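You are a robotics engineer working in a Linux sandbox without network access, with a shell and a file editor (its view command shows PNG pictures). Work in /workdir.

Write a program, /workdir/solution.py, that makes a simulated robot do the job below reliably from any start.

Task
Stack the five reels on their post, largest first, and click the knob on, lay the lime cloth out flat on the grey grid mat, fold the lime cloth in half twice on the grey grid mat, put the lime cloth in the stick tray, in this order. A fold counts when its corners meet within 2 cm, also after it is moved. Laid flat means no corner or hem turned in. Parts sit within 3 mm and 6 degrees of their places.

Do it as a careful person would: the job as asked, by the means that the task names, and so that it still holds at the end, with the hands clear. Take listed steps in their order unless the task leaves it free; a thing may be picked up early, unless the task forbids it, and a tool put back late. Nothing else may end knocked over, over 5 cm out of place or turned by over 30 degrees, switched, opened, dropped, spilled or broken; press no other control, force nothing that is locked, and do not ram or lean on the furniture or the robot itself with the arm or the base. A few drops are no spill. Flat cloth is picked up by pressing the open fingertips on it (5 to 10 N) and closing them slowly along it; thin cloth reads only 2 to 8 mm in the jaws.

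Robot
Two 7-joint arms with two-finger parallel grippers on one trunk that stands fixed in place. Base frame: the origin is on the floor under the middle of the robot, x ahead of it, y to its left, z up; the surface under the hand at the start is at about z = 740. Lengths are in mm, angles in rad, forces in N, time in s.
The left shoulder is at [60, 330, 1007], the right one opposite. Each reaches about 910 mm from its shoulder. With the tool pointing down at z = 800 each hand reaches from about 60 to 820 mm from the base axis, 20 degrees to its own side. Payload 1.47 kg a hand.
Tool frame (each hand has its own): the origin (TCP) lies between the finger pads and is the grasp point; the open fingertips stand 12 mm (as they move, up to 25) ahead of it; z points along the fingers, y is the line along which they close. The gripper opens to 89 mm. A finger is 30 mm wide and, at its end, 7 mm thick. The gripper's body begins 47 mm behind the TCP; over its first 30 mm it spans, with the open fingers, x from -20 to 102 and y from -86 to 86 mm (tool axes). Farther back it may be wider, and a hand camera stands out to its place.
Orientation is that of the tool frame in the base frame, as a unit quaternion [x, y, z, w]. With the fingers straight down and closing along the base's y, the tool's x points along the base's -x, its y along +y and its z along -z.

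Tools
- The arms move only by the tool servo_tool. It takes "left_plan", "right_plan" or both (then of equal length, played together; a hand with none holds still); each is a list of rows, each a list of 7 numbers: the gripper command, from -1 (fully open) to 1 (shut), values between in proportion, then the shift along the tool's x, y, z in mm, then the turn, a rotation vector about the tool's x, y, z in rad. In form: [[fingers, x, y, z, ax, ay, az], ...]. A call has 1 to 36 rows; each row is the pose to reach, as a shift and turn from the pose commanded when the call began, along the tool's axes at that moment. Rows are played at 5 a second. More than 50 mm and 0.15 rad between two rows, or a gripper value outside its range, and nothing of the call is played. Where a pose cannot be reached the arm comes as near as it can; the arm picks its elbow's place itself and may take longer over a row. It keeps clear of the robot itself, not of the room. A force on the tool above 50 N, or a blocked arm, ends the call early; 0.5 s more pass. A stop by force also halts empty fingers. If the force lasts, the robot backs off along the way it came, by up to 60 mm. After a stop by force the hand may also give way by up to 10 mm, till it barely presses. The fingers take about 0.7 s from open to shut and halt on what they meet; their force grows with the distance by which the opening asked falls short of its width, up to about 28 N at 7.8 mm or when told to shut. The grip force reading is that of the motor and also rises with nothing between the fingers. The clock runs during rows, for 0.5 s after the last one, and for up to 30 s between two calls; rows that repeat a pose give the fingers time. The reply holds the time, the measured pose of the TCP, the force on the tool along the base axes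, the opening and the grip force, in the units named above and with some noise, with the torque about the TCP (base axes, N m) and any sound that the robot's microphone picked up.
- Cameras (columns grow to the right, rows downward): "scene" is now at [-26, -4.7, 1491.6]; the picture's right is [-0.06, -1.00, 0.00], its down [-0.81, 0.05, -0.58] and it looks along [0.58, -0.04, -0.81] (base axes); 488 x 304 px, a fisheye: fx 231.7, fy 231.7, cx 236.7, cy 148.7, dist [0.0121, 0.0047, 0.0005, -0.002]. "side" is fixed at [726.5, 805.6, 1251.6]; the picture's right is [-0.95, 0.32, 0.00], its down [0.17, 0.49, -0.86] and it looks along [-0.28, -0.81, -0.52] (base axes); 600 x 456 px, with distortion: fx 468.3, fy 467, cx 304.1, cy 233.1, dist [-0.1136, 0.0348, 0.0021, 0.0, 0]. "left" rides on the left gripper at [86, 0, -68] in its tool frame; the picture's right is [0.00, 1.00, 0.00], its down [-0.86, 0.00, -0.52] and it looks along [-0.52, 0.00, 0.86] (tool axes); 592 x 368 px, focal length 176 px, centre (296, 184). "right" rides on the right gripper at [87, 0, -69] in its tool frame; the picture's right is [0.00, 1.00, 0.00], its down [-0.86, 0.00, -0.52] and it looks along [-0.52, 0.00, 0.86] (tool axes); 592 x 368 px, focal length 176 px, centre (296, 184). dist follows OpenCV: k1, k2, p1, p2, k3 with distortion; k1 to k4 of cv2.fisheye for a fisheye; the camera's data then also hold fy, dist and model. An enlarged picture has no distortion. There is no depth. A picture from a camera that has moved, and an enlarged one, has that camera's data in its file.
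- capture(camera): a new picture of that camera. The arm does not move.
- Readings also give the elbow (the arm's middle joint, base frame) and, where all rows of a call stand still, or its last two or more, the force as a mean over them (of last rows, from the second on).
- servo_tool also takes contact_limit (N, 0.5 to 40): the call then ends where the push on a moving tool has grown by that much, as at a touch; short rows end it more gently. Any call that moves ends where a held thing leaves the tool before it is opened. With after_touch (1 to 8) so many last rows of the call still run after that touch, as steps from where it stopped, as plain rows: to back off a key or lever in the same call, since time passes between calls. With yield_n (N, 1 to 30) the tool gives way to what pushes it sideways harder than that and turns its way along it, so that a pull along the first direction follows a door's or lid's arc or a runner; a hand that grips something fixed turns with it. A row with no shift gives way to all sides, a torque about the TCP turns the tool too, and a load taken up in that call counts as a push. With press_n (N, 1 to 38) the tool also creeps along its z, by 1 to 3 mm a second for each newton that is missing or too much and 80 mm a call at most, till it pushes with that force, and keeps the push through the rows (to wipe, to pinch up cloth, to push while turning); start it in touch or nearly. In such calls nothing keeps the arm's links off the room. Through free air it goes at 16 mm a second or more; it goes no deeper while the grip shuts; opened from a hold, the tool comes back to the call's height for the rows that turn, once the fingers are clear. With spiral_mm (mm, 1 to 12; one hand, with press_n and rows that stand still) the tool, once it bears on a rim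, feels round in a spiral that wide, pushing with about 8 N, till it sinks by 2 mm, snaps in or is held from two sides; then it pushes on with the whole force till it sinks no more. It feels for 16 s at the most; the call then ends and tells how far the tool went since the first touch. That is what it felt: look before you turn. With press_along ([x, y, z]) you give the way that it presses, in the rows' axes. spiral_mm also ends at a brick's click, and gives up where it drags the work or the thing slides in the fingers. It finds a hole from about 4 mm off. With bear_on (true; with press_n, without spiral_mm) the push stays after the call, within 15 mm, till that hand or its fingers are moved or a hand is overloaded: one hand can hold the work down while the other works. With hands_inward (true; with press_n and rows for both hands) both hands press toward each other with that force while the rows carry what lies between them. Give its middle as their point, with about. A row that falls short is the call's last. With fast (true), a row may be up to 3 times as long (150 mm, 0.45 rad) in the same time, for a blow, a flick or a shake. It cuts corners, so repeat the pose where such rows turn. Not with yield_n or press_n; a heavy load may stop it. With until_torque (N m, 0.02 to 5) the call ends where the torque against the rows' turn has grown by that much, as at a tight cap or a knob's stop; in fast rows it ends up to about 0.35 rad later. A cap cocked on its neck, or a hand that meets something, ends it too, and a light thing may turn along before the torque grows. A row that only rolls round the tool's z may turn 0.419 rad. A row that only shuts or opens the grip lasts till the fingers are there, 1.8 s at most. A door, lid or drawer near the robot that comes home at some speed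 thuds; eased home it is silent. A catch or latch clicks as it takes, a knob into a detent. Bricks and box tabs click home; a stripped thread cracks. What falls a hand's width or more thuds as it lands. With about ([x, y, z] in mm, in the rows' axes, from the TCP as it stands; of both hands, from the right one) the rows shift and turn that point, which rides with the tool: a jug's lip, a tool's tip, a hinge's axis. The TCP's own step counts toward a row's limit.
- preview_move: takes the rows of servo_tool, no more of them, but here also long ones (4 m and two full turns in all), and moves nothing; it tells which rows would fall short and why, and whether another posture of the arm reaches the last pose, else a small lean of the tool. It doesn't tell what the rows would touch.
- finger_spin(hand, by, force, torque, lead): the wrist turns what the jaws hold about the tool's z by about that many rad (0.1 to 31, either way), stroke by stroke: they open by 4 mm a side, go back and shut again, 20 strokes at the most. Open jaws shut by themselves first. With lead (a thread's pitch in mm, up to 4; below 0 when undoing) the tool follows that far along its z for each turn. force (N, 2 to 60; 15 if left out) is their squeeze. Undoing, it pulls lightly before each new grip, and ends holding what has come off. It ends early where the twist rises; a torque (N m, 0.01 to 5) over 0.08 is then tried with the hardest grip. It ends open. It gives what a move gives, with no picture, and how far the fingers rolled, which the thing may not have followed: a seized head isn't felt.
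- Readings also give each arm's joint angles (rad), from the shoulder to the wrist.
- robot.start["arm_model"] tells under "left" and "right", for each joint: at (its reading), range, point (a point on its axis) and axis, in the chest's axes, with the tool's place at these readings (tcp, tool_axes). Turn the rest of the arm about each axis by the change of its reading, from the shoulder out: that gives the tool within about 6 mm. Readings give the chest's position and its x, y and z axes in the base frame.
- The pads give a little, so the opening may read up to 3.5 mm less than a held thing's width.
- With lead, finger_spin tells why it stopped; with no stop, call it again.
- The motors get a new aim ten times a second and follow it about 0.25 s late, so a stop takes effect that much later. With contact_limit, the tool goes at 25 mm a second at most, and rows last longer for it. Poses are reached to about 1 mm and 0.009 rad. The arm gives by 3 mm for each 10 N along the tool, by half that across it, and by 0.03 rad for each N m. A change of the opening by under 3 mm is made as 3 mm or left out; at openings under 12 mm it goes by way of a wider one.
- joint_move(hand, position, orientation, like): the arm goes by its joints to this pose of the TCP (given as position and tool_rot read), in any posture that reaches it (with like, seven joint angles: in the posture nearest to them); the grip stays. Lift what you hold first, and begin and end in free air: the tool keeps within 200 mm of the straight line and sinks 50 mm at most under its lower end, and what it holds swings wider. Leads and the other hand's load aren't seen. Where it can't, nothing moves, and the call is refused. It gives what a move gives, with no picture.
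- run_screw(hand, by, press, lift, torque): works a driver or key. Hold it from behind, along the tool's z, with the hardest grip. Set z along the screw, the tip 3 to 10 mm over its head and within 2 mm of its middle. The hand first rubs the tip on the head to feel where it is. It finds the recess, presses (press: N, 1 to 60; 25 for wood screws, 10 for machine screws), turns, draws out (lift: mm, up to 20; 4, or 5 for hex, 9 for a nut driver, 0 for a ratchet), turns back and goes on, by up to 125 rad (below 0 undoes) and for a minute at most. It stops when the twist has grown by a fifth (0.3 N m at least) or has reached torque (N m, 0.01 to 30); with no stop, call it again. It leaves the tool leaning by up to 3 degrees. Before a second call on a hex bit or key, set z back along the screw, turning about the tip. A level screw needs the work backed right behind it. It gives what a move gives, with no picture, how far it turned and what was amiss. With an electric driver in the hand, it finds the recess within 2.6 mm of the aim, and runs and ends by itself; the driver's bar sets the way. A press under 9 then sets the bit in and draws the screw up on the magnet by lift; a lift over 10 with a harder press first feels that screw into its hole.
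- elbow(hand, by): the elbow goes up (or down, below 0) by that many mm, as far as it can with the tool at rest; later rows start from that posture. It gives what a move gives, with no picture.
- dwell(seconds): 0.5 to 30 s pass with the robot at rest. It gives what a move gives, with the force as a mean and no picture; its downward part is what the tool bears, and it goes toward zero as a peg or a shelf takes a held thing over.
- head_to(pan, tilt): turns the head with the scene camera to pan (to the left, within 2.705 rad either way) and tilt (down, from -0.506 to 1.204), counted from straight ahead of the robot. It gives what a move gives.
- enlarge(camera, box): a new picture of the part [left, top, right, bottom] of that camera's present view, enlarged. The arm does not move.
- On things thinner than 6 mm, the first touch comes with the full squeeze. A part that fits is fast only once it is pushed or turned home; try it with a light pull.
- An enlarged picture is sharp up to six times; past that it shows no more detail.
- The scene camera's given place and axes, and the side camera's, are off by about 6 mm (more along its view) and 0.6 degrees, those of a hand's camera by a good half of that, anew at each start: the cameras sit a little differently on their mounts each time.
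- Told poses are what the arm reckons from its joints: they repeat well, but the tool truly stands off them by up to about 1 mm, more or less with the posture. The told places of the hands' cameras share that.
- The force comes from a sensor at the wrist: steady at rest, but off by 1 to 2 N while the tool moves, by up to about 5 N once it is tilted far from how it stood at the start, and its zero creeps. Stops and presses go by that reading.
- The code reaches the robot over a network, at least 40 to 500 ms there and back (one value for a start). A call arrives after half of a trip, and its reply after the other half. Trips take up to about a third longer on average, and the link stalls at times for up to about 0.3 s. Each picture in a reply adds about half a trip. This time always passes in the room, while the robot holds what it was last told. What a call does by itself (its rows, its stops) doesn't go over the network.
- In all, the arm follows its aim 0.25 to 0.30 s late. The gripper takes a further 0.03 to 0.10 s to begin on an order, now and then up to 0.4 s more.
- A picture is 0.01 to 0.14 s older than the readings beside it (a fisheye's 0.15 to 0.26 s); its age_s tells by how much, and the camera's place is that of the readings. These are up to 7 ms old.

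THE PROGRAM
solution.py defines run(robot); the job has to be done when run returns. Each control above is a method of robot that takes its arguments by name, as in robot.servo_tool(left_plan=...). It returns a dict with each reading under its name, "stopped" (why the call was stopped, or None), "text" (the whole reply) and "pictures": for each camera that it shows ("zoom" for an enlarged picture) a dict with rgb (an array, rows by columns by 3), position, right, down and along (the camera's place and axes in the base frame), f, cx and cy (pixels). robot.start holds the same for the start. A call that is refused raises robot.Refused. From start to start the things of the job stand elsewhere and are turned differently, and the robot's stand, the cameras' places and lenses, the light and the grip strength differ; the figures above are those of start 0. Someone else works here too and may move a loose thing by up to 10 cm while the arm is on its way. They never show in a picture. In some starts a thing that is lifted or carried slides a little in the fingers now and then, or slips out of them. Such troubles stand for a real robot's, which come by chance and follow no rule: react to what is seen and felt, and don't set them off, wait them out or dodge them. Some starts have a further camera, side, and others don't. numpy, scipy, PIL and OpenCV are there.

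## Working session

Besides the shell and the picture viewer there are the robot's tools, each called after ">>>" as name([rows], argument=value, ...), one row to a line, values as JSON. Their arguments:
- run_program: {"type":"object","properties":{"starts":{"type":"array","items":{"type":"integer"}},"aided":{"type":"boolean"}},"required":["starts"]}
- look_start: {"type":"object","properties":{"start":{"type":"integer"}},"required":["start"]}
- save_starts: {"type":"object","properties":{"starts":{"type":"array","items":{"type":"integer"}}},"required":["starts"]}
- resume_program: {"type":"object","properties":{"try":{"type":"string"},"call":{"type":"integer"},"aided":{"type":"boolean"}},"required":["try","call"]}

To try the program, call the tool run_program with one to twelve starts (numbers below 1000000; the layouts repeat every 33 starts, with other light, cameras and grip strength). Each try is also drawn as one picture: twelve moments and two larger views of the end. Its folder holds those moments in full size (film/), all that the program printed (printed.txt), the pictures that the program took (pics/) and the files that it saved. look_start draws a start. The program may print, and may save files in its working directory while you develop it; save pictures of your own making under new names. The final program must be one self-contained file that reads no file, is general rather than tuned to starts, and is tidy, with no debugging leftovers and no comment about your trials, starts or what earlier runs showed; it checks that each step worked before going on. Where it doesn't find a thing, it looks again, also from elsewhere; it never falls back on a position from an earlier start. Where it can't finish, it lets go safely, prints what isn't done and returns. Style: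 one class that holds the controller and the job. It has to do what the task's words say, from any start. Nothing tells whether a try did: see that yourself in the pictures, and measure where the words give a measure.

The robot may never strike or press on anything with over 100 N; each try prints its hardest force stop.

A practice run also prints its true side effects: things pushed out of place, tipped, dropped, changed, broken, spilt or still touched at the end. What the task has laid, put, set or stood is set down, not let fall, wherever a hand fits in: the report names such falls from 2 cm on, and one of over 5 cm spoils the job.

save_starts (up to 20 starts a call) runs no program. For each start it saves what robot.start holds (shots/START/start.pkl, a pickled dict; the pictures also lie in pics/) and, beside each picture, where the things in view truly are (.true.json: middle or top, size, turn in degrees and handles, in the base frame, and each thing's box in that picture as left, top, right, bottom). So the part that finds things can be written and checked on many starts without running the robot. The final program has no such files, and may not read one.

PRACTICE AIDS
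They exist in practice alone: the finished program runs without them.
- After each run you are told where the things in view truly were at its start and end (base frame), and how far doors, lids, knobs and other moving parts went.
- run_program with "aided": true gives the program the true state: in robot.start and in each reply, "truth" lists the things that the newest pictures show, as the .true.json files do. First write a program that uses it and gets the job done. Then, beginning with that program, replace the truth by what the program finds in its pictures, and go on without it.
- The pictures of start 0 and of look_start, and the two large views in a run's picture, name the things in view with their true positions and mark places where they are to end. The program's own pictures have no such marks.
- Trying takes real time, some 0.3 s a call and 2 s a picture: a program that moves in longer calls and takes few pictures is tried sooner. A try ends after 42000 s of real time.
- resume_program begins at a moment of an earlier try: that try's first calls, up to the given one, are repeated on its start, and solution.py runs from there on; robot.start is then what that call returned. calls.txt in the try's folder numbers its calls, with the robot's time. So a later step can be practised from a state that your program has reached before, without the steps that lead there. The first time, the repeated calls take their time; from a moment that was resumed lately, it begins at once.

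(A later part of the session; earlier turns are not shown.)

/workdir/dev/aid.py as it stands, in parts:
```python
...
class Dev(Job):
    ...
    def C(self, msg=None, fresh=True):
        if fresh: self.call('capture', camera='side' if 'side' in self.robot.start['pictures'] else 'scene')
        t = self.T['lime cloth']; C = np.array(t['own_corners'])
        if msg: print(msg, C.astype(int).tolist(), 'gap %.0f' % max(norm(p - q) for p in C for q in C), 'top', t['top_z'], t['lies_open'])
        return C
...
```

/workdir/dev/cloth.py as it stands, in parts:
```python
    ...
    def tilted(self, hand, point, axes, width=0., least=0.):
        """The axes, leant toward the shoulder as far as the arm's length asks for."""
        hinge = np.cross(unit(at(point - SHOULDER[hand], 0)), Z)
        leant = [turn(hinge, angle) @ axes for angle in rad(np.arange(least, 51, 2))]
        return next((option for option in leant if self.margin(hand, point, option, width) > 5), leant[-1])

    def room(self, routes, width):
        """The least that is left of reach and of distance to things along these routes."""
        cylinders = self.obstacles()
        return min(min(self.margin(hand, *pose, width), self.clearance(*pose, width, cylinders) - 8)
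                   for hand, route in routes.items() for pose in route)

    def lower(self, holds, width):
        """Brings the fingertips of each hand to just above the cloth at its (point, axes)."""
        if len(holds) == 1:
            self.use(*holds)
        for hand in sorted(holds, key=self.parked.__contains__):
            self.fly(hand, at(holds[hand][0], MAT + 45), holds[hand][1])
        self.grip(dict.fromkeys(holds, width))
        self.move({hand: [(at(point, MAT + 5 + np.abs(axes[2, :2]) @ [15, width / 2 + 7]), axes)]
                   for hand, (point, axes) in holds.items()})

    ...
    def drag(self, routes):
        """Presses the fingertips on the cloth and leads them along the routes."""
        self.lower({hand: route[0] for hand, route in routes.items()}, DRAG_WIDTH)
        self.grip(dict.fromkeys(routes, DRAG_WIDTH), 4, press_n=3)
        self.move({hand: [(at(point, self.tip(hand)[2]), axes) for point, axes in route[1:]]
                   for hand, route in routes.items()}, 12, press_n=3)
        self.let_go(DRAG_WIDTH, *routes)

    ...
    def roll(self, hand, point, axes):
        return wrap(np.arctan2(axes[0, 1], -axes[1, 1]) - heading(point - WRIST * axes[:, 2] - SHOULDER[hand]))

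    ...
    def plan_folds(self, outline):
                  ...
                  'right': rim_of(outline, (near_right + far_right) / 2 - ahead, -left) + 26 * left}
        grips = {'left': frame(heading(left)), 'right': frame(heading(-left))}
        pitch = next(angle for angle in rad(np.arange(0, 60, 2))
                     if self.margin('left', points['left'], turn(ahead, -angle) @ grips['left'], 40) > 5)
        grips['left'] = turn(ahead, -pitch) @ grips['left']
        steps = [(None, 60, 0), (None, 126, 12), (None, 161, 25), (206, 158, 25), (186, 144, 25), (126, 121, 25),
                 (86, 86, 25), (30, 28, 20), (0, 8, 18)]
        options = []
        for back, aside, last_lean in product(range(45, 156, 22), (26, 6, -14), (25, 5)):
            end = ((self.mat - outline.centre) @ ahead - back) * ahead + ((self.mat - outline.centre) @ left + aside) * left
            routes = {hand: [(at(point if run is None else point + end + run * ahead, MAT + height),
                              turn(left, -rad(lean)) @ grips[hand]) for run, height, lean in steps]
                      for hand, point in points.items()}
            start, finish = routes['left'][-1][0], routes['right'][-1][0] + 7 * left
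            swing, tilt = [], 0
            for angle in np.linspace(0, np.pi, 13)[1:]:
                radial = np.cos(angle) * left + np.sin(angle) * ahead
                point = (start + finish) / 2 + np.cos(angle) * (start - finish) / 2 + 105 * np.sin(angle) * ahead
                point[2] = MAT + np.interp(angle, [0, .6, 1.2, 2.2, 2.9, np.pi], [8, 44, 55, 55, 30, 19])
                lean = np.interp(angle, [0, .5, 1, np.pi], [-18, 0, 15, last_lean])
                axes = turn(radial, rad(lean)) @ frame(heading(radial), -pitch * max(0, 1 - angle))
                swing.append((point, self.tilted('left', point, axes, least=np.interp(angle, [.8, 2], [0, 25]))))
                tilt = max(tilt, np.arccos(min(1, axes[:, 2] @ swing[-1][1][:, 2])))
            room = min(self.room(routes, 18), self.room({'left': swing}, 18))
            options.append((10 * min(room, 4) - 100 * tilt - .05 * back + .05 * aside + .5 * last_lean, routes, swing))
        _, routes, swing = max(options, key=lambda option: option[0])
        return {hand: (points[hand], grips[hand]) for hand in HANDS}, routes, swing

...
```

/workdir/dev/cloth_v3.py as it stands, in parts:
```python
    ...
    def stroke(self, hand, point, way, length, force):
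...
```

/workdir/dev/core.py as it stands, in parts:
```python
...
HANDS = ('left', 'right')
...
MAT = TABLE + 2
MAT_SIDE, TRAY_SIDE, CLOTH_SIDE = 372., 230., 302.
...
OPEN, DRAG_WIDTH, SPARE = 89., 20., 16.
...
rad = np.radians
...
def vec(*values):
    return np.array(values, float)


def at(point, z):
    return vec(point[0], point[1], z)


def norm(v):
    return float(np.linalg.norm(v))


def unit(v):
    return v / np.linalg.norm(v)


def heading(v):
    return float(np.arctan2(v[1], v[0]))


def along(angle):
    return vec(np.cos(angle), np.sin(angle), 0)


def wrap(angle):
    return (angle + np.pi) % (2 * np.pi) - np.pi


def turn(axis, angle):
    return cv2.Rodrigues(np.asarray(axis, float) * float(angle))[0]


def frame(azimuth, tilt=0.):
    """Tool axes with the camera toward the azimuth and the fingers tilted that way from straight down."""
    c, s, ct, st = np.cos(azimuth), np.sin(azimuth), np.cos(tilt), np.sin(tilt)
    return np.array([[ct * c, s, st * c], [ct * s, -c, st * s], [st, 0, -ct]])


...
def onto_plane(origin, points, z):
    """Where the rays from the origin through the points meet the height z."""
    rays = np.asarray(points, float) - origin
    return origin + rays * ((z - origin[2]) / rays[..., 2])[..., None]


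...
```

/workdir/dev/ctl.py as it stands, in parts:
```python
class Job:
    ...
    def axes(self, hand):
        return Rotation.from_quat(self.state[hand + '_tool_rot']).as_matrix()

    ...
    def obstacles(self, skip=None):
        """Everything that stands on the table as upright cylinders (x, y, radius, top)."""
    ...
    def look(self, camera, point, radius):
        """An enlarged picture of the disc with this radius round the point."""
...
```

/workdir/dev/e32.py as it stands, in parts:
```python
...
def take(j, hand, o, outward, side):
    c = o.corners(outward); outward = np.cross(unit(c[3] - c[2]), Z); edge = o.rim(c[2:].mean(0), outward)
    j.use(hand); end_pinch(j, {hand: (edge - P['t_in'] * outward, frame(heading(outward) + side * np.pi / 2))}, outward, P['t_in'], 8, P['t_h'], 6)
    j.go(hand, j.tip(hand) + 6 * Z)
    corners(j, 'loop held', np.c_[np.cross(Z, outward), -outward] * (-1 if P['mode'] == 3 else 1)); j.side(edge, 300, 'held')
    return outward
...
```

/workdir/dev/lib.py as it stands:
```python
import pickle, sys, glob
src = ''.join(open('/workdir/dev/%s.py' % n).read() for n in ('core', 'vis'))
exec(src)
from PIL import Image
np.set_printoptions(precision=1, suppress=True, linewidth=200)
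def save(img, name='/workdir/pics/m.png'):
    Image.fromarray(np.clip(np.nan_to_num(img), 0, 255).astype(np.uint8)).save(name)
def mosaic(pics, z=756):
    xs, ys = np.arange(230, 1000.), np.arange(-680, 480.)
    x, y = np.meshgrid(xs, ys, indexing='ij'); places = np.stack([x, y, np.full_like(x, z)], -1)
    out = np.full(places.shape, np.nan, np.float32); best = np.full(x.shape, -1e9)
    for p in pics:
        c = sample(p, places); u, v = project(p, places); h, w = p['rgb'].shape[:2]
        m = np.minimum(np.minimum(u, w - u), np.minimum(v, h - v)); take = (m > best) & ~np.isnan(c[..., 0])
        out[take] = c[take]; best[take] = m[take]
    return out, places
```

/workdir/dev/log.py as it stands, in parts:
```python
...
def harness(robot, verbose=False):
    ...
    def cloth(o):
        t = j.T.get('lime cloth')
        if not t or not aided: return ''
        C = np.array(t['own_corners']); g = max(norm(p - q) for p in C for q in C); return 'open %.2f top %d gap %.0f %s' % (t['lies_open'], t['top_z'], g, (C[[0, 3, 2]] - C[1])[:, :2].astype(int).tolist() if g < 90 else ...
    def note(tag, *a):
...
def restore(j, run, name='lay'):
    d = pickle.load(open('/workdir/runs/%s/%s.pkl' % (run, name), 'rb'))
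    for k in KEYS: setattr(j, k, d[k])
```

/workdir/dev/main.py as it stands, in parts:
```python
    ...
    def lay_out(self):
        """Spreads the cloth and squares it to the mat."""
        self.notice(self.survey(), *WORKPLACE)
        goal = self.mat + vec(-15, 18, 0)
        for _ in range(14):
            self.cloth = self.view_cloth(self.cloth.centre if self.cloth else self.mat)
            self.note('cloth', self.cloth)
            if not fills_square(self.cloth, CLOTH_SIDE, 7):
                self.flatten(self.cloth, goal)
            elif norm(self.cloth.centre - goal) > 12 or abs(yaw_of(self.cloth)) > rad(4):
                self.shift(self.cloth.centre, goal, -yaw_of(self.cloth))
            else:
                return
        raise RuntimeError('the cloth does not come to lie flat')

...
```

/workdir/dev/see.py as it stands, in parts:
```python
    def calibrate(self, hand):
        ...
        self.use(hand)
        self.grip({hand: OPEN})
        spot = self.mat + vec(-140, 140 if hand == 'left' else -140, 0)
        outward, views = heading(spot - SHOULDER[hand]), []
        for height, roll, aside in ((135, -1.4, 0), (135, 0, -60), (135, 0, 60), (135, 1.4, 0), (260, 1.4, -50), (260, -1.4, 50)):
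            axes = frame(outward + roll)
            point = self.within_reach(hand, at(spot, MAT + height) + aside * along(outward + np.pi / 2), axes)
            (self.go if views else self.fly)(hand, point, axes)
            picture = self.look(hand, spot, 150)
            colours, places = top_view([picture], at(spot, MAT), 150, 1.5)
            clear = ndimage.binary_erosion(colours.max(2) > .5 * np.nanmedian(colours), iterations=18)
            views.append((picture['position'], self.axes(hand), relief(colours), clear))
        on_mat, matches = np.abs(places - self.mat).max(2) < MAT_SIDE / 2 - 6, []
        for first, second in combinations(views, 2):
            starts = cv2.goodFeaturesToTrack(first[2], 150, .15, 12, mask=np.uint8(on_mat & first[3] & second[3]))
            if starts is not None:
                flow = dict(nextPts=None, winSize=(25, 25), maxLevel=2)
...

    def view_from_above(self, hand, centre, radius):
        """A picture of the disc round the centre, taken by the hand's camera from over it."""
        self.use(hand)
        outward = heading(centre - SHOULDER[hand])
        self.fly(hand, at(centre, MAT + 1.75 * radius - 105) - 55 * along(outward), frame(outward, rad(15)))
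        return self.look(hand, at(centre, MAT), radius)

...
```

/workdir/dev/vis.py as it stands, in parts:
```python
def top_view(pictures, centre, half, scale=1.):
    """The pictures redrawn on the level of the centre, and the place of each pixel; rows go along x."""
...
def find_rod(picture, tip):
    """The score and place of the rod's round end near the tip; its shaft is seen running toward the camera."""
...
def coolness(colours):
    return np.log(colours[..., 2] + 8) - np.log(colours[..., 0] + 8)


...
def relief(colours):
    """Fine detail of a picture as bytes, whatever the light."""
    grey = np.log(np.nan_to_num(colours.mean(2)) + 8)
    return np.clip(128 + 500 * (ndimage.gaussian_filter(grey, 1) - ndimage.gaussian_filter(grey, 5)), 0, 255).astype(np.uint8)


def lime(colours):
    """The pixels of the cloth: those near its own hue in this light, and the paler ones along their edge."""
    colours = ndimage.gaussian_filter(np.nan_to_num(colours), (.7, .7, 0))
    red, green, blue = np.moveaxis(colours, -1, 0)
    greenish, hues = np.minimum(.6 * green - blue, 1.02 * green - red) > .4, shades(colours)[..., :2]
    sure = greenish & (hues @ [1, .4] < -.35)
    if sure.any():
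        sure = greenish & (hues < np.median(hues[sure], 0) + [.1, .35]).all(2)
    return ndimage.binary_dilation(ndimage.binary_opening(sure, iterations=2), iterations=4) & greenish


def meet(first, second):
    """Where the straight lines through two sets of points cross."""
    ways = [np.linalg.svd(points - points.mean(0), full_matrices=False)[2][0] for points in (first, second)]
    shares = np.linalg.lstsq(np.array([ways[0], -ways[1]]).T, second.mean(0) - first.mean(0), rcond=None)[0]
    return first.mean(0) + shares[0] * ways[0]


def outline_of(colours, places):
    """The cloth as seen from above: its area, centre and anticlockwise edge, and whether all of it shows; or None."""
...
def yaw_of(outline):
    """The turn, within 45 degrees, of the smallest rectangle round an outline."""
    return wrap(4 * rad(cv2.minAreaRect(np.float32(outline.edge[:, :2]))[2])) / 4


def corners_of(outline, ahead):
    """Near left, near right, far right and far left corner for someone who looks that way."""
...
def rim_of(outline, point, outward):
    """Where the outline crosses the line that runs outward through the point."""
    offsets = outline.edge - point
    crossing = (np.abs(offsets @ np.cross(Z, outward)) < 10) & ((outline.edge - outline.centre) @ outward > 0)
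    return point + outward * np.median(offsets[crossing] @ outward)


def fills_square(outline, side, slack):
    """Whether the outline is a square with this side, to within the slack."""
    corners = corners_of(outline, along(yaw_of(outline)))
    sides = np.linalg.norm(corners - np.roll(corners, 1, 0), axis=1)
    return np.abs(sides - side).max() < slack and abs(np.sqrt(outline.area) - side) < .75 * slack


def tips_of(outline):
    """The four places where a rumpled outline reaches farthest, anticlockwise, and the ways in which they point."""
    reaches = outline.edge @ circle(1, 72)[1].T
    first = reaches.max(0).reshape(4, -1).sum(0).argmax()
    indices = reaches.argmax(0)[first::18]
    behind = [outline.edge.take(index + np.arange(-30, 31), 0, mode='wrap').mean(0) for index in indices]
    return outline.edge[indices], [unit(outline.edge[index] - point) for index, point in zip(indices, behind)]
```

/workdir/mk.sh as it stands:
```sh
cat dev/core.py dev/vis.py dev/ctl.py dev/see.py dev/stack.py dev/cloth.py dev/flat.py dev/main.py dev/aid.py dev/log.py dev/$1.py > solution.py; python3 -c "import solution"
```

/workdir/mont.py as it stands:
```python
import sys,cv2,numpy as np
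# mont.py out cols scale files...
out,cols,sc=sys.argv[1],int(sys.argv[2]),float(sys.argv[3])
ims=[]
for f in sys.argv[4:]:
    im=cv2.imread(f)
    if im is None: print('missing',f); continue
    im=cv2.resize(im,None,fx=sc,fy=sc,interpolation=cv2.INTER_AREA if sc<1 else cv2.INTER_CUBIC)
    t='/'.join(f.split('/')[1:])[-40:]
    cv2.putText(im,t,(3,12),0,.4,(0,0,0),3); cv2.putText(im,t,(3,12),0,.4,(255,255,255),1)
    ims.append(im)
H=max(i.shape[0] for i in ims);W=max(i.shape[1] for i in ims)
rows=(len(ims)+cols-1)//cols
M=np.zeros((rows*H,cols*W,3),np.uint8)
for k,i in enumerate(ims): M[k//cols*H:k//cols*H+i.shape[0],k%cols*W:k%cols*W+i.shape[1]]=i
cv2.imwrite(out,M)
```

View /workdir/pics/m.png

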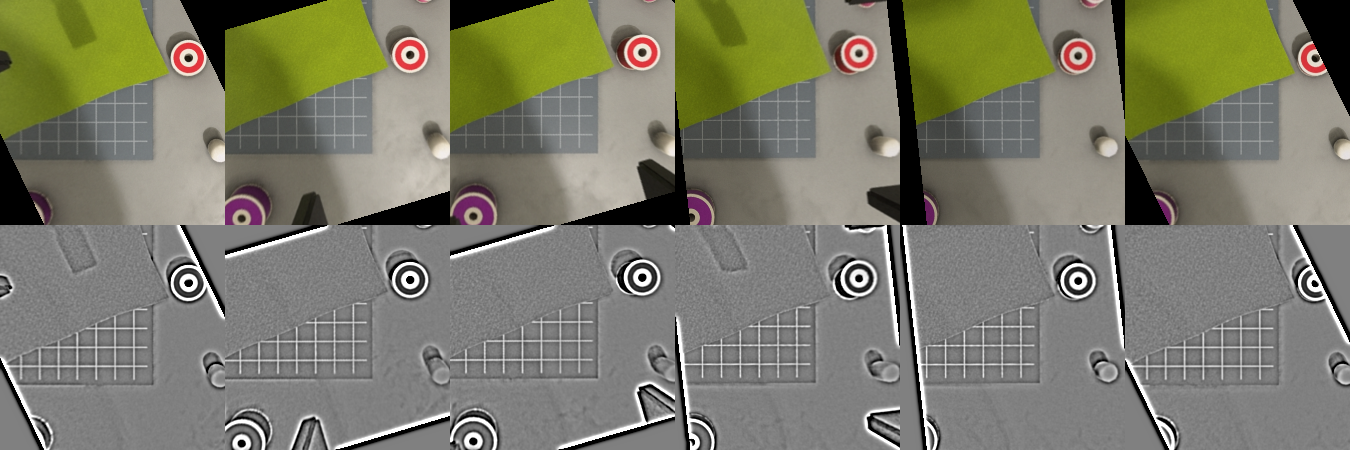

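```bash
cd /workdir && python3 - <<'E'
s=open('dev/see.py').read()
old=s[s.index("            picture = self.look(hand, spot, 150)"):s.index("    def view_from_above")]
new='''            views.append((self.look(hand, spot, 150), self.axes(hand)))
        self.mount[hand] += fit_mount(views, spot, self.mat)

'''
s=s.replace(old,new)
open('dev/see.py','w').write(s)
s=open('dev/vis.py').read()
s=s.replace('''def lime(colours):''','''def match_views(first, second, on_mat):
    """Pixels that show the same spots of the mat in two top views: colours give the shift, the grid the detail."""
    clear = on_mat & ndimage.binary_erosion(np.logical_and(*(view.max(2) > .5 * np.nanmedian(view) for view in (first, second))),
                                            iterations=24)
    inner, (cool_first, cool_second) = np.s_[45:-45, 45:-45], (np.nan_to_num(coolness(view)) for view in (first, second))
    misfit = cv2.matchTemplate(cool_second, cool_first[inner], cv2.TM_SQDIFF, mask=np.uint8(clear[inner]))
    starts = cv2.goodFeaturesToTrack(relief(first), 150, .15, 12, mask=np.uint8(clear))
    if starts is None:
        return np.zeros((2, 0, 2))
    guess = starts + np.float32(cv2.minMaxLoc(misfit)[2]) - 45
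    ends, found, _ = cv2.calcOpticalFlowPyrLK(relief(first), relief(second), starts, guess.copy(), winSize=(25, 25), maxLevel=1,
                                              flags=cv2.OPTFLOW_USE_INITIAL_FLOW)
    good = (found[:, 0] > 0) & (np.abs(ends - guess).max((1, 2)) < 10)
    return starts[good, 0], ends[good, 0]


def fit_mount(views, spot, mat):
    """The shift and turn of a hand's camera, in the tool frame, with which its (picture, tool axes) views agree on the mat."""
    tops = [top_view([picture], spot, 150, 1.5) for picture, _ in views]
    places, matches = tops[0][1], []
    for pair in combinations(range(len(views)), 2):
        pixels = match_views(*(tops[k][0] for k in pair), np.abs(places - mat).max(2) < MAT_SIDE / 2 + 15)
        matches.append([(views[k][0]['position'], views[k][1], places[0, 0] + seen @ np.array([Y, X]) / 1.5)
                        for k, seen in zip(pair, pixels)])

    def misfit(mount, scale):
        def place(position, tool, points):
            origin = position + tool @ mount[:3]
            return onto_plane(origin, origin + (points - position) @ turn(tool @ mount[3:], 1).T, MAT)
        gaps = np.concatenate([(place(*a) - place(*b))[:, :2] for a, b in matches])
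        gaps /= np.sqrt(1 + (gaps ** 2).sum(1, keepdims=True) / scale ** 2)
        return np.r_[mount / np.repeat([6, .01], 3), gaps.ravel()]

    mount = np.zeros(6)
    for scale in (10, 2, .6):
        mount = least_squares(misfit, mount, x_scale=np.repeat([1, .003], 3), args=(scale,)).x
    return mount


def lime(colours):''')
open('dev/vis.py','w').write(s)
E
cat > /tmp/cal2.py <<'E'
exec(open('/workdir/dev/lib.py').read())
from types import SimpleNamespace
CAM=np.array([[0,1,0],[-.856,0,-.517],[-.517,0,.856]]).T
mv=match_views; N=[]
def match_views(*a):
    r=mv(*a); N.append(len(r[0])); return r
for r in sorted(glob.glob('runs/063_*')):
    S=pickle.load(open(r+'/shots.pkl','rb')); old=pickle.load(open(r+'/lay.pkl','rb'))['mount']
    for h in HANDS:
        V=[s for s in S[:18] if s['cam']==h and s['tag']==150]; N.clear()
        mo=fit_mount([(s['pic'],s['pic']['axes']@CAM.T) for s in V],V[0]['at'],vec(*V[0]['T']['grey grid mat_top']['top']))
        def redo(p):
            tool=p['axes']@CAM.T; d=mo-old[h]; return dict(p,position=p['position']+tool@d[:3],axes=turn(tool@d[3:],1)@p['axes'])
        out=[]
        for f in (lambda p:p, redo):
            if h=='right':
                s=[s for s in S if s['tag']==230][-1]; o=outline_of(*top_view([f(s['pic'])],at(s['at'],MAT+1),270)); out.append((corners_of(o,X)-s['T']['lime cloth']['own_corners']).mean(0)[:2])
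            e=[(find_rod(f(s['pic']),s['at'])[1]-s['T']['ribbon post']['centre'])[:2] for s in S if s['tag']==30 and s['cam']==h]
            if e: out.append(np.mean(e,0))
        print(r[5:],h[0],mo[:3],np.degrees(mo[3:]).round(2).tolist(),sum(N),min(N),*out)
E
python3 /tmp/cal2.py
```

```text
063_start38 l [-0.   0.3  0.1] [0.33, 0.27, 0.18] 629 39 [-0.6 -0.2] [-0.6 -0.2]
063_start38 r [-7.4 -2.7  2.6] [0.15, -0.24, 0.23] 458 26 [6.6 0.5] [6.  2.8] [ 0.2 -0.4] [ 0.9 -2. ]
063_start43 l [ 0.3 -0.3  1. ] [-0.04, -0.16, -0.19] 560 33 [ 1.2 -0.5] [ 1.2 -0.5]
063_start43 r [ 5.5  1.6 -5.7] [-0.21, -0.31, 0.16] 798 50 [1.8 1.2] [ 2.  -0.5] [1.9 1.2] [ 2.1 -0.5]
063_start45 l [ 0.1 -2.5 -2.6] [0.16, -0.05, 0.06] 617 38 [-0.8 -0.2] [-0.8 -0.2]
063_start45 r [-1.4 -3.2  0.6] [0.08, -0.16, -0.14] 628 39 [-1.6  0.7] [-1.5 -0.3] [-1.6  0.7] [-1.5 -0.3]
063_start47 l [-0.2 -2.4 -1.2] [-0.24, -0.43, -0.16] 584 32 [-0.2 -0.9] [-0.2 -0.9]
063_start47 r [0.6 2.8 2.1] [0.08, 0.05, 0.05] 770 47 [2.3 1. ] [2.6 0.1] [2.3 0.9] [2.6 0.1]
063_start50 l [ 7.6  1.3 -4.8] [0.13, 0.01, -0.02] 356 20 [-0.9  0.1] [-0.9  0.2]
063_start50 r [-1.2 -0.8  3.5] [0.2, -0.11, 0.09] 607 36 [-0.7  0.7] [-0.8 -0.1] [-0.7  0.7] [-0.8 -0.1]
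063_start60 l [-1.9 -3.7  1.9] [-0.36, 0.05, 0.13] 657 34 [ 0.4 -0.1] [0.4 0. ]
063_start60 r [ 0.2  0.7 -1.2] [0.17, 0.19, -0.36] 620 36 [3.8 2.3] [2.3 0.1] [3.8 2.3] [2.3 0.1]
```

```bash
cd /workdir && python3 - <<'E'
open('dev/flat.py','w').write('''
    def pull(self, strokes):
        """Presses on the cloth with both hands and draws it along two (start, end, swivel) strokes."""
        routes = {}
        for hand, (start, end, swivel) in zip(HANDS, sorted(strokes, key=lambda stroke: -stroke[0][1])):
            points = [(at(start + share * (end - start), MAT), (share - .5) * swivel) for share in (0, .5, 1)]
            options = [[(point, self.tilted(hand, point, frame(azimuth + angle), DRAG_WIDTH)) for point, angle in points]
                       for azimuth in rad([70, 45, 95, 20]) * (1 if hand == 'left' else -1)]
            routes[hand] = max(options, key=lambda route: min(self.room({hand: route}, DRAG_WIDTH), 3))
        self.drag(routes)

    def spread(self, outline, goal):
        """Draws two opposite corners of the rumpled cloth out to where they belong."""
        tips, ways = tips_of(outline)
        quarters = np.arange(4) * np.pi / 2
        first = heading(sum(turn(Z, -quarter) @ (tip - tips.mean(0)) for tip, quarter in zip(tips, quarters)))
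        angles = first + quarters - wrap(4 * first - np.pi) / 5
        pair = min((0, 2), (1, 3), key=lambda pair: norm(tips[pair[0]] - tips[pair[1]]))
        self.pull([(tips[k] - 32 * ways[k], goal + (CLOTH_SIDE / np.sqrt(2) - 34) * along(angles[k]),
                    np.clip(wrap(angles[k] - heading(ways[k])), -.6, .6)) for k in pair])

    def smooth(self, outline, row):
        """Draws the side hems apart at the near end (row -1), the middle (0) or the far end (1)."""
        ahead = along(yaw_of(outline))
        left, corners = np.cross(Z, ahead), corners_of(outline, ahead)
        middles = corners[[0, 3]].mean(0), corners[[1, 2]].mean(0)
        starts = [rim_of(outline, middle + 124 * row * ahead, side * left) - 25 * side * left for middle, side in zip(middles, (1, -1))]
        lack = CLOTH_SIDE - 50 - norm(starts[0] - starts[1])
        self.pull([(start, start + P['run'] * row * ahead + side * (lack / 2 + P['over']) * left, 0) for start, side in zip(starts, (1, -1))])

    def flatten(self, outline, goal):
        tips = tips_of(outline)[0]
        if min(norm(tips[0] - tips[2]), norm(tips[1] - tips[3])) < 395:
            self.spread(outline, goal)
        else:
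            self.row = getattr(self, 'row', -1) + 1
            self.note('say', 'row', P['rows'][self.row % len(P['rows'])])
            self.smooth(outline, P['rows'][self.row % len(P['rows'])])
''')
s=open('dev/cloth.py').read()
s=s.replace('''    def lower(self, holds, width):''','''    def room_around(self, centre, half):
        """How far the things on the table stay from a rectangle with these half sides."""
        cylinders = self.obstacles()
        return ((np.abs(cylinders[:, :2] - centre[:2]) - half).max(1) - cylinders[:, 2]).min()

    def lower(self, holds, width):''')
s=s.replace("product(range(45, 156, 22), (26, 6, -14), (25, 5))","product(range(45, 156, 22), (26, 6, -14, -30), (25, 5))")
s=s.replace("            room = min(self.room(routes, 18), self.room({'left': swing}, 18))","            room = min(self.room(routes, 18), self.room({'left': swing}, 18),\n                       self.room_around(outline.centre + end + 90 * ahead, (100, CLOTH_SIDE / 2)))")
open('dev/cloth.py','w').write(s)
s=open('dev/main.py').read()
s=s.replace("        goal = self.mat + vec(-15, 18, 0)\n","""        goal = max((self.mat + vec(x, y, 0) for x in range(-15, 31, 9) for y in range(18, -31, -6)),
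                   key=lambda spot: 3 * min(self.room_around(spot, CLOTH_SIDE / 2), 8) - norm(spot - self.mat - vec(-15, 18, 0)))
""")
open('dev/main.py','w').write(s)
open('dev/e44.py','w').write('''
P = dict(run=15, over=6, rows=(-1, 1, 0))
def which(robot):
    for d in sorted(__import__('glob').glob('/workdir/runs/*/lay.pkl')):
        s = pickle.load(open(d, 'rb'))['state']
        if abs(s['clock'] - robot.start['clock']) < .3 and norm(np.subtract(s['left_position'], robot.start['left_position'])) + norm(np.subtract(s['right_position'], robot.start['right_position'])) < 2: return d.split('/')[-2]
def run(robot):
    j = harness(robot); restore(j, which(robot)); flat = j.flatten; n = [0]
    def flatten(*a):
        n[0] += 1
        if n[0] > 8: raise RuntimeError('enough')
        flat(*a)
    j.flatten = flatten
    try: j.lay_out()
    except RuntimeError as e: print(e)
''')
E
sh mk.sh e44
```

```text
(no output)
```

>>> resume_program(try="063_start47", call=186, aided=true)

```text
start 47: the program crashed; ended at 346 s after 0 calls; force stops 0; side effects: none; picture: runs/064_start47/film.png
truly, at the start (base frame, mm): ribbon post middle [432.0, -61.0, 794.0], turned 46.0 degrees; purple satin reel middle [720.0, -356.0, 748.0], turned 94.0 degrees; orange satin reel middle [491.0, 296.0, 748.0], turned 160.0 degrees; red satin reel middle [445.0, -195.0, 748.0], turned 22.0 degrees; teal satin reel middle [407.0, 168.0, 748.0], turned -23.0 degrees; pink satin reel middle [396.0, -300.0, 748.0], turned -150.0 degrees; post knob middle [638.0, -350.0, 750.0], turned -24.0 degrees; lime cloth middle [672.0, -57.0, 754.0], its own corners [[574.0, 27.0, 743.0], [590.0, -185.0, 743.0], [780.0, -125.0, 743.0], [717.0, 66.0, 743.0]],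 45% lying open; grey grid mat top [685.0, -55.0, 742.0], turned 90.0 degrees; stick tray top [715.0, 250.0, 745.0], turned -80.0 degrees; stick tray middle [715.0, 250.0, 753.0], turned -80.0 degrees
truly, at the end (base frame, mm): ribbon post middle [436.0, -58.0, 794.0], turned 46.0 degrees; purple satin reel middle [436.0, -57.0, 764.0], turned 132.0 degrees; orange satin reel middle [437.0, -58.0, 780.0], turned 137.0 degrees; red satin reel middle [436.0, -58.0, 796.0], turned 36.0 degrees; teal satin reel middle [436.0, -58.0, 812.0], turned -46.0 degrees; pink satin reel middle [436.0, -58.0, 828.0], turned -136.0 degrees; post knob middle [436.0, -58.0, 848.0], turned 12.0 degrees; lime cloth middle [672.0, -57.0, 754.0], its own corners [[574.0, 27.0, 743.0], [590.0, -185.0, 743.0], [780.0, -125.0, 743.0], [717.0, 66.0, 743.0]], 45% lying open; grey grid mat top [685.0, -55.0, 742.0], turned 90.0 degrees; stick tray top [715.0, 250.0, 745.0], turned -80.0 degrees; brown shipping carton right bottom flap middle [462.0, 785.0, 745.0], turned to -0.0 degrees (shut 90.0, open 0.0); brown shipping carton back bottom flap middle [458.0, 820.0, 752.0], turned to 0.0 degrees (shut 90.0, open 0.0)
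truly, parts that move: brown shipping carton right bottom flap turns from 90 (shut) to 0 (open) degrees: -0 at the start, -0 to -0 on the way, -0 at the end; brown shipping carton back bottom flap turns from 90 (shut) to 0 (open) degrees: 0 at the start, 0 to 0 on the way, 0 at the end
Traceback (most recent call last):
  File "solution.py", line 1222, in run
    j = harness(robot); restore(j, which(robot)); flat = j.flatten; n = [0]
                        ~~~~~~~^^^^^^^^^^^^^^^^^
  File "solution.py", line 1213, in restore
    d = pickle.load(open('/workdir/runs/%s/%s.pkl' % (run, name), 'rb'))
                    ~~~~^^^^^^^^^^^^^^^^^^^^^^^^^^^^^^^^^^^^^^^^^^^^^^^
FileNotFoundError: [Errno 2] No such file or directory: '/workdir/runs/None/lay.pkl'
```

>>> resume_program(try="063_start60", call=200, aided=true)

```text
start 60: the program ran to its end; ended at 557 s after 142 calls; force stops 0; side effects: none; picture: runs/065_start60/film.png
truly, at the start (base frame, mm): ribbon post middle [396.0, -38.0, 794.0], turned -177.0 degrees; purple satin reel middle [541.0, -501.0, 748.0], turned 142.0 degrees; orange satin reel middle [464.0, 53.0, 748.0], turned 159.0 degrees; red satin reel middle [727.0, -457.0, 748.0], turned -161.0 degrees; teal satin reel middle [432.0, 162.0, 748.0], turned 38.0 degrees; pink satin reel middle [394.0, -276.0, 748.0], turned -139.0 degrees; post knob middle [580.0, -425.0, 750.0], turned 94.0 degrees; lime cloth middle [622.0, -207.0, 754.0], its own corners [[525.0, -123.0, 743.0], [541.0, -335.0, 743.0], [730.0, -275.0, 743.0], [668.0, -84.0, 743.0]], 45% lying open; grey grid mat top [635.0, -205.0, 742.0], turned 90.0 degrees; stick tray top [657.0, 69.0, 745.0], turned 162.0 degrees; stick tray middle [657.0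, 69.0, 753.0], turned 162.0 degrees
truly, at the end (base frame, mm): ribbon post middle [396.0, -37.0, 794.0], turned -177.0 degrees; purple satin reel middle [397.0, -37.0, 764.0], turned -141.0 degrees; orange satin reel middle [396.0, -38.0, 780.0], turned 141.0 degrees; red satin reel middle [396.0, -38.0, 796.0], turned -104.0 degrees; teal satin reel middle [396.0, -38.0, 812.0], turned 18.0 degrees; pink satin reel middle [396.0, -38.0, 828.0], turned -126.0 degrees; post knob middle [396.0, -37.0, 847.0], turned 154.0 degrees; lime cloth middle [629.0, -231.0, 743.0], its own corners [[473.0, -76.0, 744.0], [480.0, -368.0, 743.0], [776.0, -380.0, 743.0], [771.0, -91.0, 745.0]], 97% lying open; grey grid mat top [635.0, -205.0, 742.0], turned 90.0 degrees; stick tray top [657.0, 69.0, 745.0], turned 162.0 degrees; brown shipping carton back bottom flap middle [408.0, 670.0, 752.0], turned to 0.0 degrees (shut 90.0, open 0.0); brown shipping carton right bottom flap middle [412.0, 635.0, 745.0], turned to -0.0 degrees (shut 90.0, open 0.0); brown shipping carton back wall middle [502.0, 670.0, 752.0], turned to 178.0 degrees (shut 90.0, open 0.0); brown shipping carton front bottom flap middle [408.0, 840.0, 742.0], turned to 0.0 degrees (shut 90.0, open 0.0); stick tray middle [657.0, 69.0, 753.0], turned 162.0 degrees
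truly, parts that move: brown shipping carton back bottom flap turns from 90 (shut) to 0 (open) degrees: 0 at the start, 0 to 0 on the way, 0 at the end; brown shipping carton right bottom flap turns from 90 (shut) to 0 (open) degrees: -0 at the start, -0 to -0 on the way, -0 at the end; brown shipping carton back wall turns from 90 (shut) to 0 (open) degrees: 178 at the start, 178 to 178 on the way, 178 at the end; brown shipping carton front bottom flap turns from 90 (shut) to 0 (open) degrees: 0 at the start, 0 to 0 on the way, 0 at the end; brown shipping carton left bottom flap turns from 90 (shut) to 0 (open) degrees: 0 at the start, 0 to 0 on the way, 0 at the end; brown shipping carton right wall turns from 90 (shut) to 0 (open) degrees: 2 at the start, 2 to 2 on the way, 2 at the end
lay at call 0
cloth 192 [170 206 199 202] yaw 13 [-21  -1] open 0.45 top 784 gap 281 
cloth 279 [269 288 290 293] yaw 3 [-27 -24] open 0.90 top 757 gap 401 
cloth 294 [300 297 300 299] yaw 2 [-12 -28] open 0.99 top 748 gap 421 
row -1
cloth 291 [299 291 302 299] yaw 0 [-26 -33] open 1.00 top 748 gap 426 
row 1
cloth 290 [301 286 302 293] yaw 2 [-11 -28] open 0.97 top 747 gap 424 
row 0
cloth 290 [302 287 302 290] yaw 3 [-12 -29] open 0.98 top 747 gap 427 
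row -1
cloth 290 [302 290 299 286] yaw -1 [-20 -19] open 0.98 top 749 gap 427 
row 1
cloth 292 [299 287 301 294] yaw 0 [ -7 -25] open 1.00 top 747 gap 429 
row 0
cloth 291 [300 289 297 291] yaw 1 [ -8 -24] open 0.97 top 748 gap 429 
enough
```

```bash
cd /workdir && python3 mont.py pics/m.png 3 .9 runs/065_start60/v0{2,3,4,5,6,9}_cloth.png; sed -n 184,188p runs/063_start47/calls.txt; python3 -c "
import pickle
print(pickle.load(open('runs/063_start47/lay.pkl','rb'))['state']['clock'])"
```

```text
184 343.0 s servo_tool
185 344.5 s servo_tool
186 344.9 s enlarge
187 346.9 s servo_tool
188 350.2 s joint_move
344.5
```

View /workdir/pics/m.png

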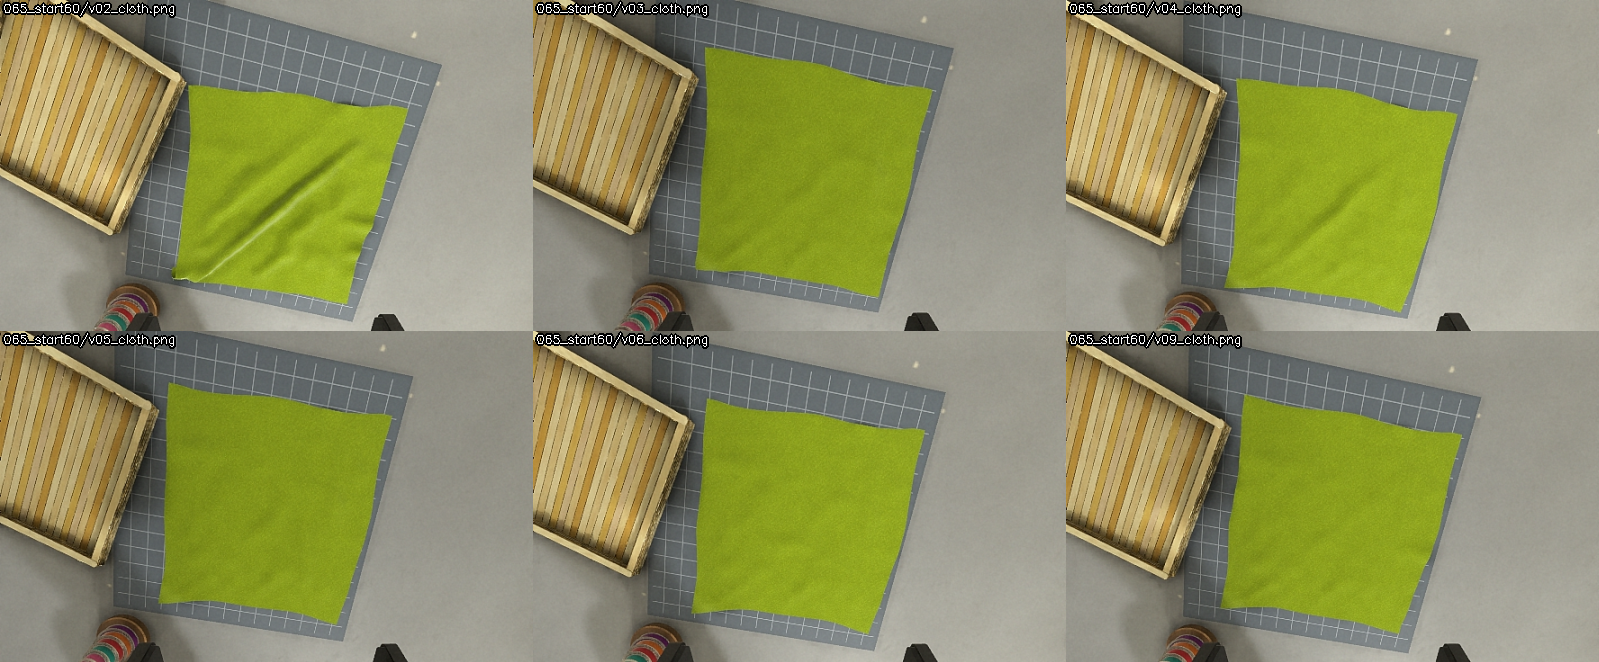

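```bash
cd /workdir && python3 - <<'E'
s=open('dev/vis.py').read()
old=s[s.index("def fills_square("):s.index("def tips_of(")]
new='''def fills_square(outline, side, slack):
    """Whether the outline is a square with this side, to within the slack."""
    corners = corners_of(outline, along(yaw_of(outline)))
    sides = np.linalg.norm(corners - np.roll(corners, 1, 0), axis=1)
    return np.abs(sides - side).max() < slack and abs(np.sqrt(outline.area) - side) < .75 * slack


def bluntness(outline):
    """How far the outline stays short of the point where the hems would meet, at its bluntest corner."""
    indices = [np.linalg.norm((outline.edge - tip)[:, :2], axis=1).argmin() for tip in tips_of(outline)[0]]
    points = [meet(*(outline.edge.take(index + way * np.arange(40, 90), 0, mode='wrap') for way in (-1, 1))) for index in indices]
    return max(norm(point - outline.centre) - (outline.edge - outline.centre).dot(unit(point - outline.centre)).max() for point in points)


'''
s=s.replace(old,new)
open('dev/vis.py','w').write(s)
E
cat > /tmp/k.py <<'E'
exec(open('/workdir/dev/lib.py').read())
for r in ('063_start38','063_start45','063_start50','062_start36','063_start43','063_start47','063_start60'):
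    S=pickle.load(open(f'runs/{r}/shots.pkl','rb')); out=[]
    for s in [s for s in S if s['tag']==230][:4]:
        o=outline_of(*top_view([s['pic']],at(s['at'],MAT+1),270)); a=along(yaw_of(o)); C=corners_of(o,a); l=np.cross(Z,a)
        try: out.append('%.0f w%.0f b%.1f'%(np.sqrt(o.area),norm(rim_of(o,C[[0,3]].mean(0),l)-rim_of(o,C[[1,2]].mean(0),-l)),bluntness(o)))
        except Exception as e: out.append(repr(e))
    print(r,*out,sep=' | ')
E
python3 /tmp/k.py
```

```text
063_start38 | 300 w303 b1.8 | 299 w301 b1.6
063_start45 | 299 w302 b0.6 | 299 w302 b1.5
063_start50 | 299 w302 b-0.2 | 299 w303 b0.2
062_start36 | 299 w302 b0.6 | 299 w302 b0.3
063_start43 | 298 w302 b0.9 | 289 w290 b9.3 | 294 w297 b0.9 | 292 w294 b2.8
063_start47 | 195 w207 b9.7 | 275 w279 b2.1 | 288 w291 b2.0 | 287 w290 b1.8
063_start60 | 192 w208 b11.3 | 263 w266 b2.4 | 285 w287 b4.3 | 287 w288 b5.4
```

```bash
cd /workdir && ls && cat final.sh mk.sh && wc -l dev/core.py dev/vis.py dev/ctl.py dev/see.py dev/stack.py dev/cloth.py dev/flat.py dev/main.py dev/log.py dev/aid.py && cat dev/main.py dev/flat.py
```

```text
dev
devonly.py
final.sh
lay.py
mk.sh
mont.py
pics
runs
shots
solution.py
start0
summ.py
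cat dev/core.py dev/vis.py dev/ctl.py dev/see.py dev/stack.py dev/cloth.py dev/flat.py dev/main.py | grep -v 'self\.note(' | sed 's/Refused as why:  # dev/Refused:/' > solution.py; python3 -c "import solution"
cat dev/core.py dev/vis.py dev/ctl.py dev/see.py dev/stack.py dev/cloth.py dev/flat.py dev/main.py dev/aid.py dev/log.py dev/$1.py > solution.py; python3 -c "import solution"
  129 dev/core.py
  258 dev/vis.py
  218 dev/ctl.py
   98 dev/see.py
  158 dev/stack.py
  157 dev/cloth.py
   38 dev/flat.py
   69 dev/main.py
   48 dev/log.py
   48 dev/aid.py
 1221 total

    # ---- the job

    def lay_out(self):
        """Spreads the cloth and squares it to the mat."""
        self.notice(self.survey(), *WORKPLACE)
        goal = max((self.mat + vec(x, y, 0) for x in range(-15, 31, 9) for y in range(18, -31, -6)),
                   key=lambda spot: 3 * min(self.room_around(spot, CLOTH_SIDE / 2), 8) - norm(spot - self.mat - vec(-15, 18, 0)))
        for _ in range(14):
            self.cloth = self.view_cloth(self.cloth.centre if self.cloth else self.mat)
            self.note('cloth', self.cloth)
            if not fills_square(self.cloth, CLOTH_SIDE, 7):
                self.flatten(self.cloth, goal)
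            elif norm(self.cloth.centre - goal) > 12 or abs(yaw_of(self.cloth)) > rad(4):
                self.shift(self.cloth.centre, goal, -yaw_of(self.cloth))
            else:
                return
        raise RuntimeError('the cloth does not come to lie flat')

    def fold_twice(self):
        for _ in range(3):
            self.cloth = self.view_cloth(self.fold(self.cloth), 150)
            self.note('pack', self.cloth)
            if fills_square(self.cloth, CLOTH_SIDE / 2, 22):
                return
            self.lay_out()
        raise RuntimeError('the corners do not meet')

    def put_away(self):
        for _ in range(3):
            self.view_tray()
            self.to_tray(self.cloth)
            tray, yaw = self.tray
            self.cloth = outline_of(*top_view([self.view_from_above('left', tray, 220)], at(tray, MAT + 6), 260))
            self.note('stowed', self.cloth)
            if self.cloth and np.abs((self.cloth.edge - tray) @ turn(Z, yaw))[:, :2].max() < TRAY_SIDE / 2:
                return
            self.cloth = self.view_cloth(self.cloth.centre if self.cloth else self.mat, 150)
        raise RuntimeError('the cloth does not go into the tray')

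    def withdraw(self):
        """Sets down whatever the hands still hold and takes them clear."""
        for hand in HANDS:
            if self.opening[hand] == 0:
                if self.carried:
                    self.fly(hand, self.carried[0] + 40 * Z, self.carried[1])
                self.go(hand, at(self.tip(hand), TABLE), step=5, contact_limit=4)
                self.let_go(min(self.width(hand) + SPARE, OPEN), hand)
        self.park(*HANDS)

    def run(self):
        steps = [('find the things', self.take_stock),
                 *(('put the %s on the post' % part.name, partial(self.stack, part)) for part in self.loose),
                 ('lay the cloth out flat', self.lay_out), ('fold it twice', self.fold_twice), ('put it in the tray', self.put_away)]
        try:
            while steps:
                steps[0][1]()
                del steps[0]
        except Exception as why:
            self.note('error')
            print('Stopped: %s. Not done: %s.' % (why, ', '.join(name for name, _ in steps)))
        try:
            self.withdraw()
        except (RuntimeError, self.robot.Refused) as why:
            print('The hands could not be parked: %s.' % why)


def run(robot):
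    Job(robot).run()

    def pull(self, strokes):
        """Presses on the cloth with both hands and draws it along two (start, end, swivel) strokes."""
        routes = {}
        for hand, (start, end, swivel) in zip(HANDS, sorted(strokes, key=lambda stroke: -stroke[0][1])):
            points = [(at(start + share * (end - start), MAT), (share - .5) * swivel) for share in (0, .5, 1)]
            options = [[(point, self.tilted(hand, point, frame(azimuth + angle), DRAG_WIDTH)) for point, angle in points]
                       for azimuth in rad([70, 45, 95, 20]) * (1 if hand == 'left' else -1)]
            routes[hand] = max(options, key=lambda route: min(self.room({hand: route}, DRAG_WIDTH), 3))
        self.drag(routes)

    def spread(self, outline, goal):
        """Draws two opposite corners of the rumpled cloth out to where they belong."""
        tips, ways = tips_of(outline)
        quarters = np.arange(4) * np.pi / 2
        first = heading(sum(turn(Z, -quarter) @ (tip - tips.mean(0)) for tip, quarter in zip(tips, quarters)))
        angles = first + quarters - wrap(4 * first - np.pi) / 5
        pair = min((0, 2), (1, 3), key=lambda pair: norm(tips[pair[0]] - tips[pair[1]]))
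        self.pull([(tips[k] - 32 * ways[k], goal + (CLOTH_SIDE / np.sqrt(2) - 34) * along(angles[k]),
                    np.clip(wrap(angles[k] - heading(ways[k])), -.6, .6)) for k in pair])

    def smooth(self, outline, row):
        """Draws the side hems apart at the near end (row -1), the middle (0) or the far end (1)."""
        ahead = along(yaw_of(outline))
        left, corners = np.cross(Z, ahead), corners_of(outline, ahead)
        middles = corners[[0, 3]].mean(0), corners[[1, 2]].mean(0)
        starts = [rim_of(outline, middle + 124 * row * ahead, side * left) - 25 * side * left for middle, side in zip(middles, (1, -1))]
        lack = CLOTH_SIDE - 50 - norm(starts[0] - starts[1])
        self.pull([(start, start + P['run'] * row * ahead + side * (lack / 2 + P['over']) * left, 0) for start, side in zip(starts, (1, -1))])

    def flatten(self, outline, goal):
        tips = tips_of(outline)[0]
        if min(norm(tips[0] - tips[2]), norm(tips[1] - tips[3])) < 395:
            self.spread(outline, goal)
        else:
            self.row = getattr(self, 'row', -1) + 1
            self.note('say', 'row', P['rows'][self.row % len(P['rows'])])
            self.smooth(outline, P['rows'][self.row % len(P['rows'])])
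```

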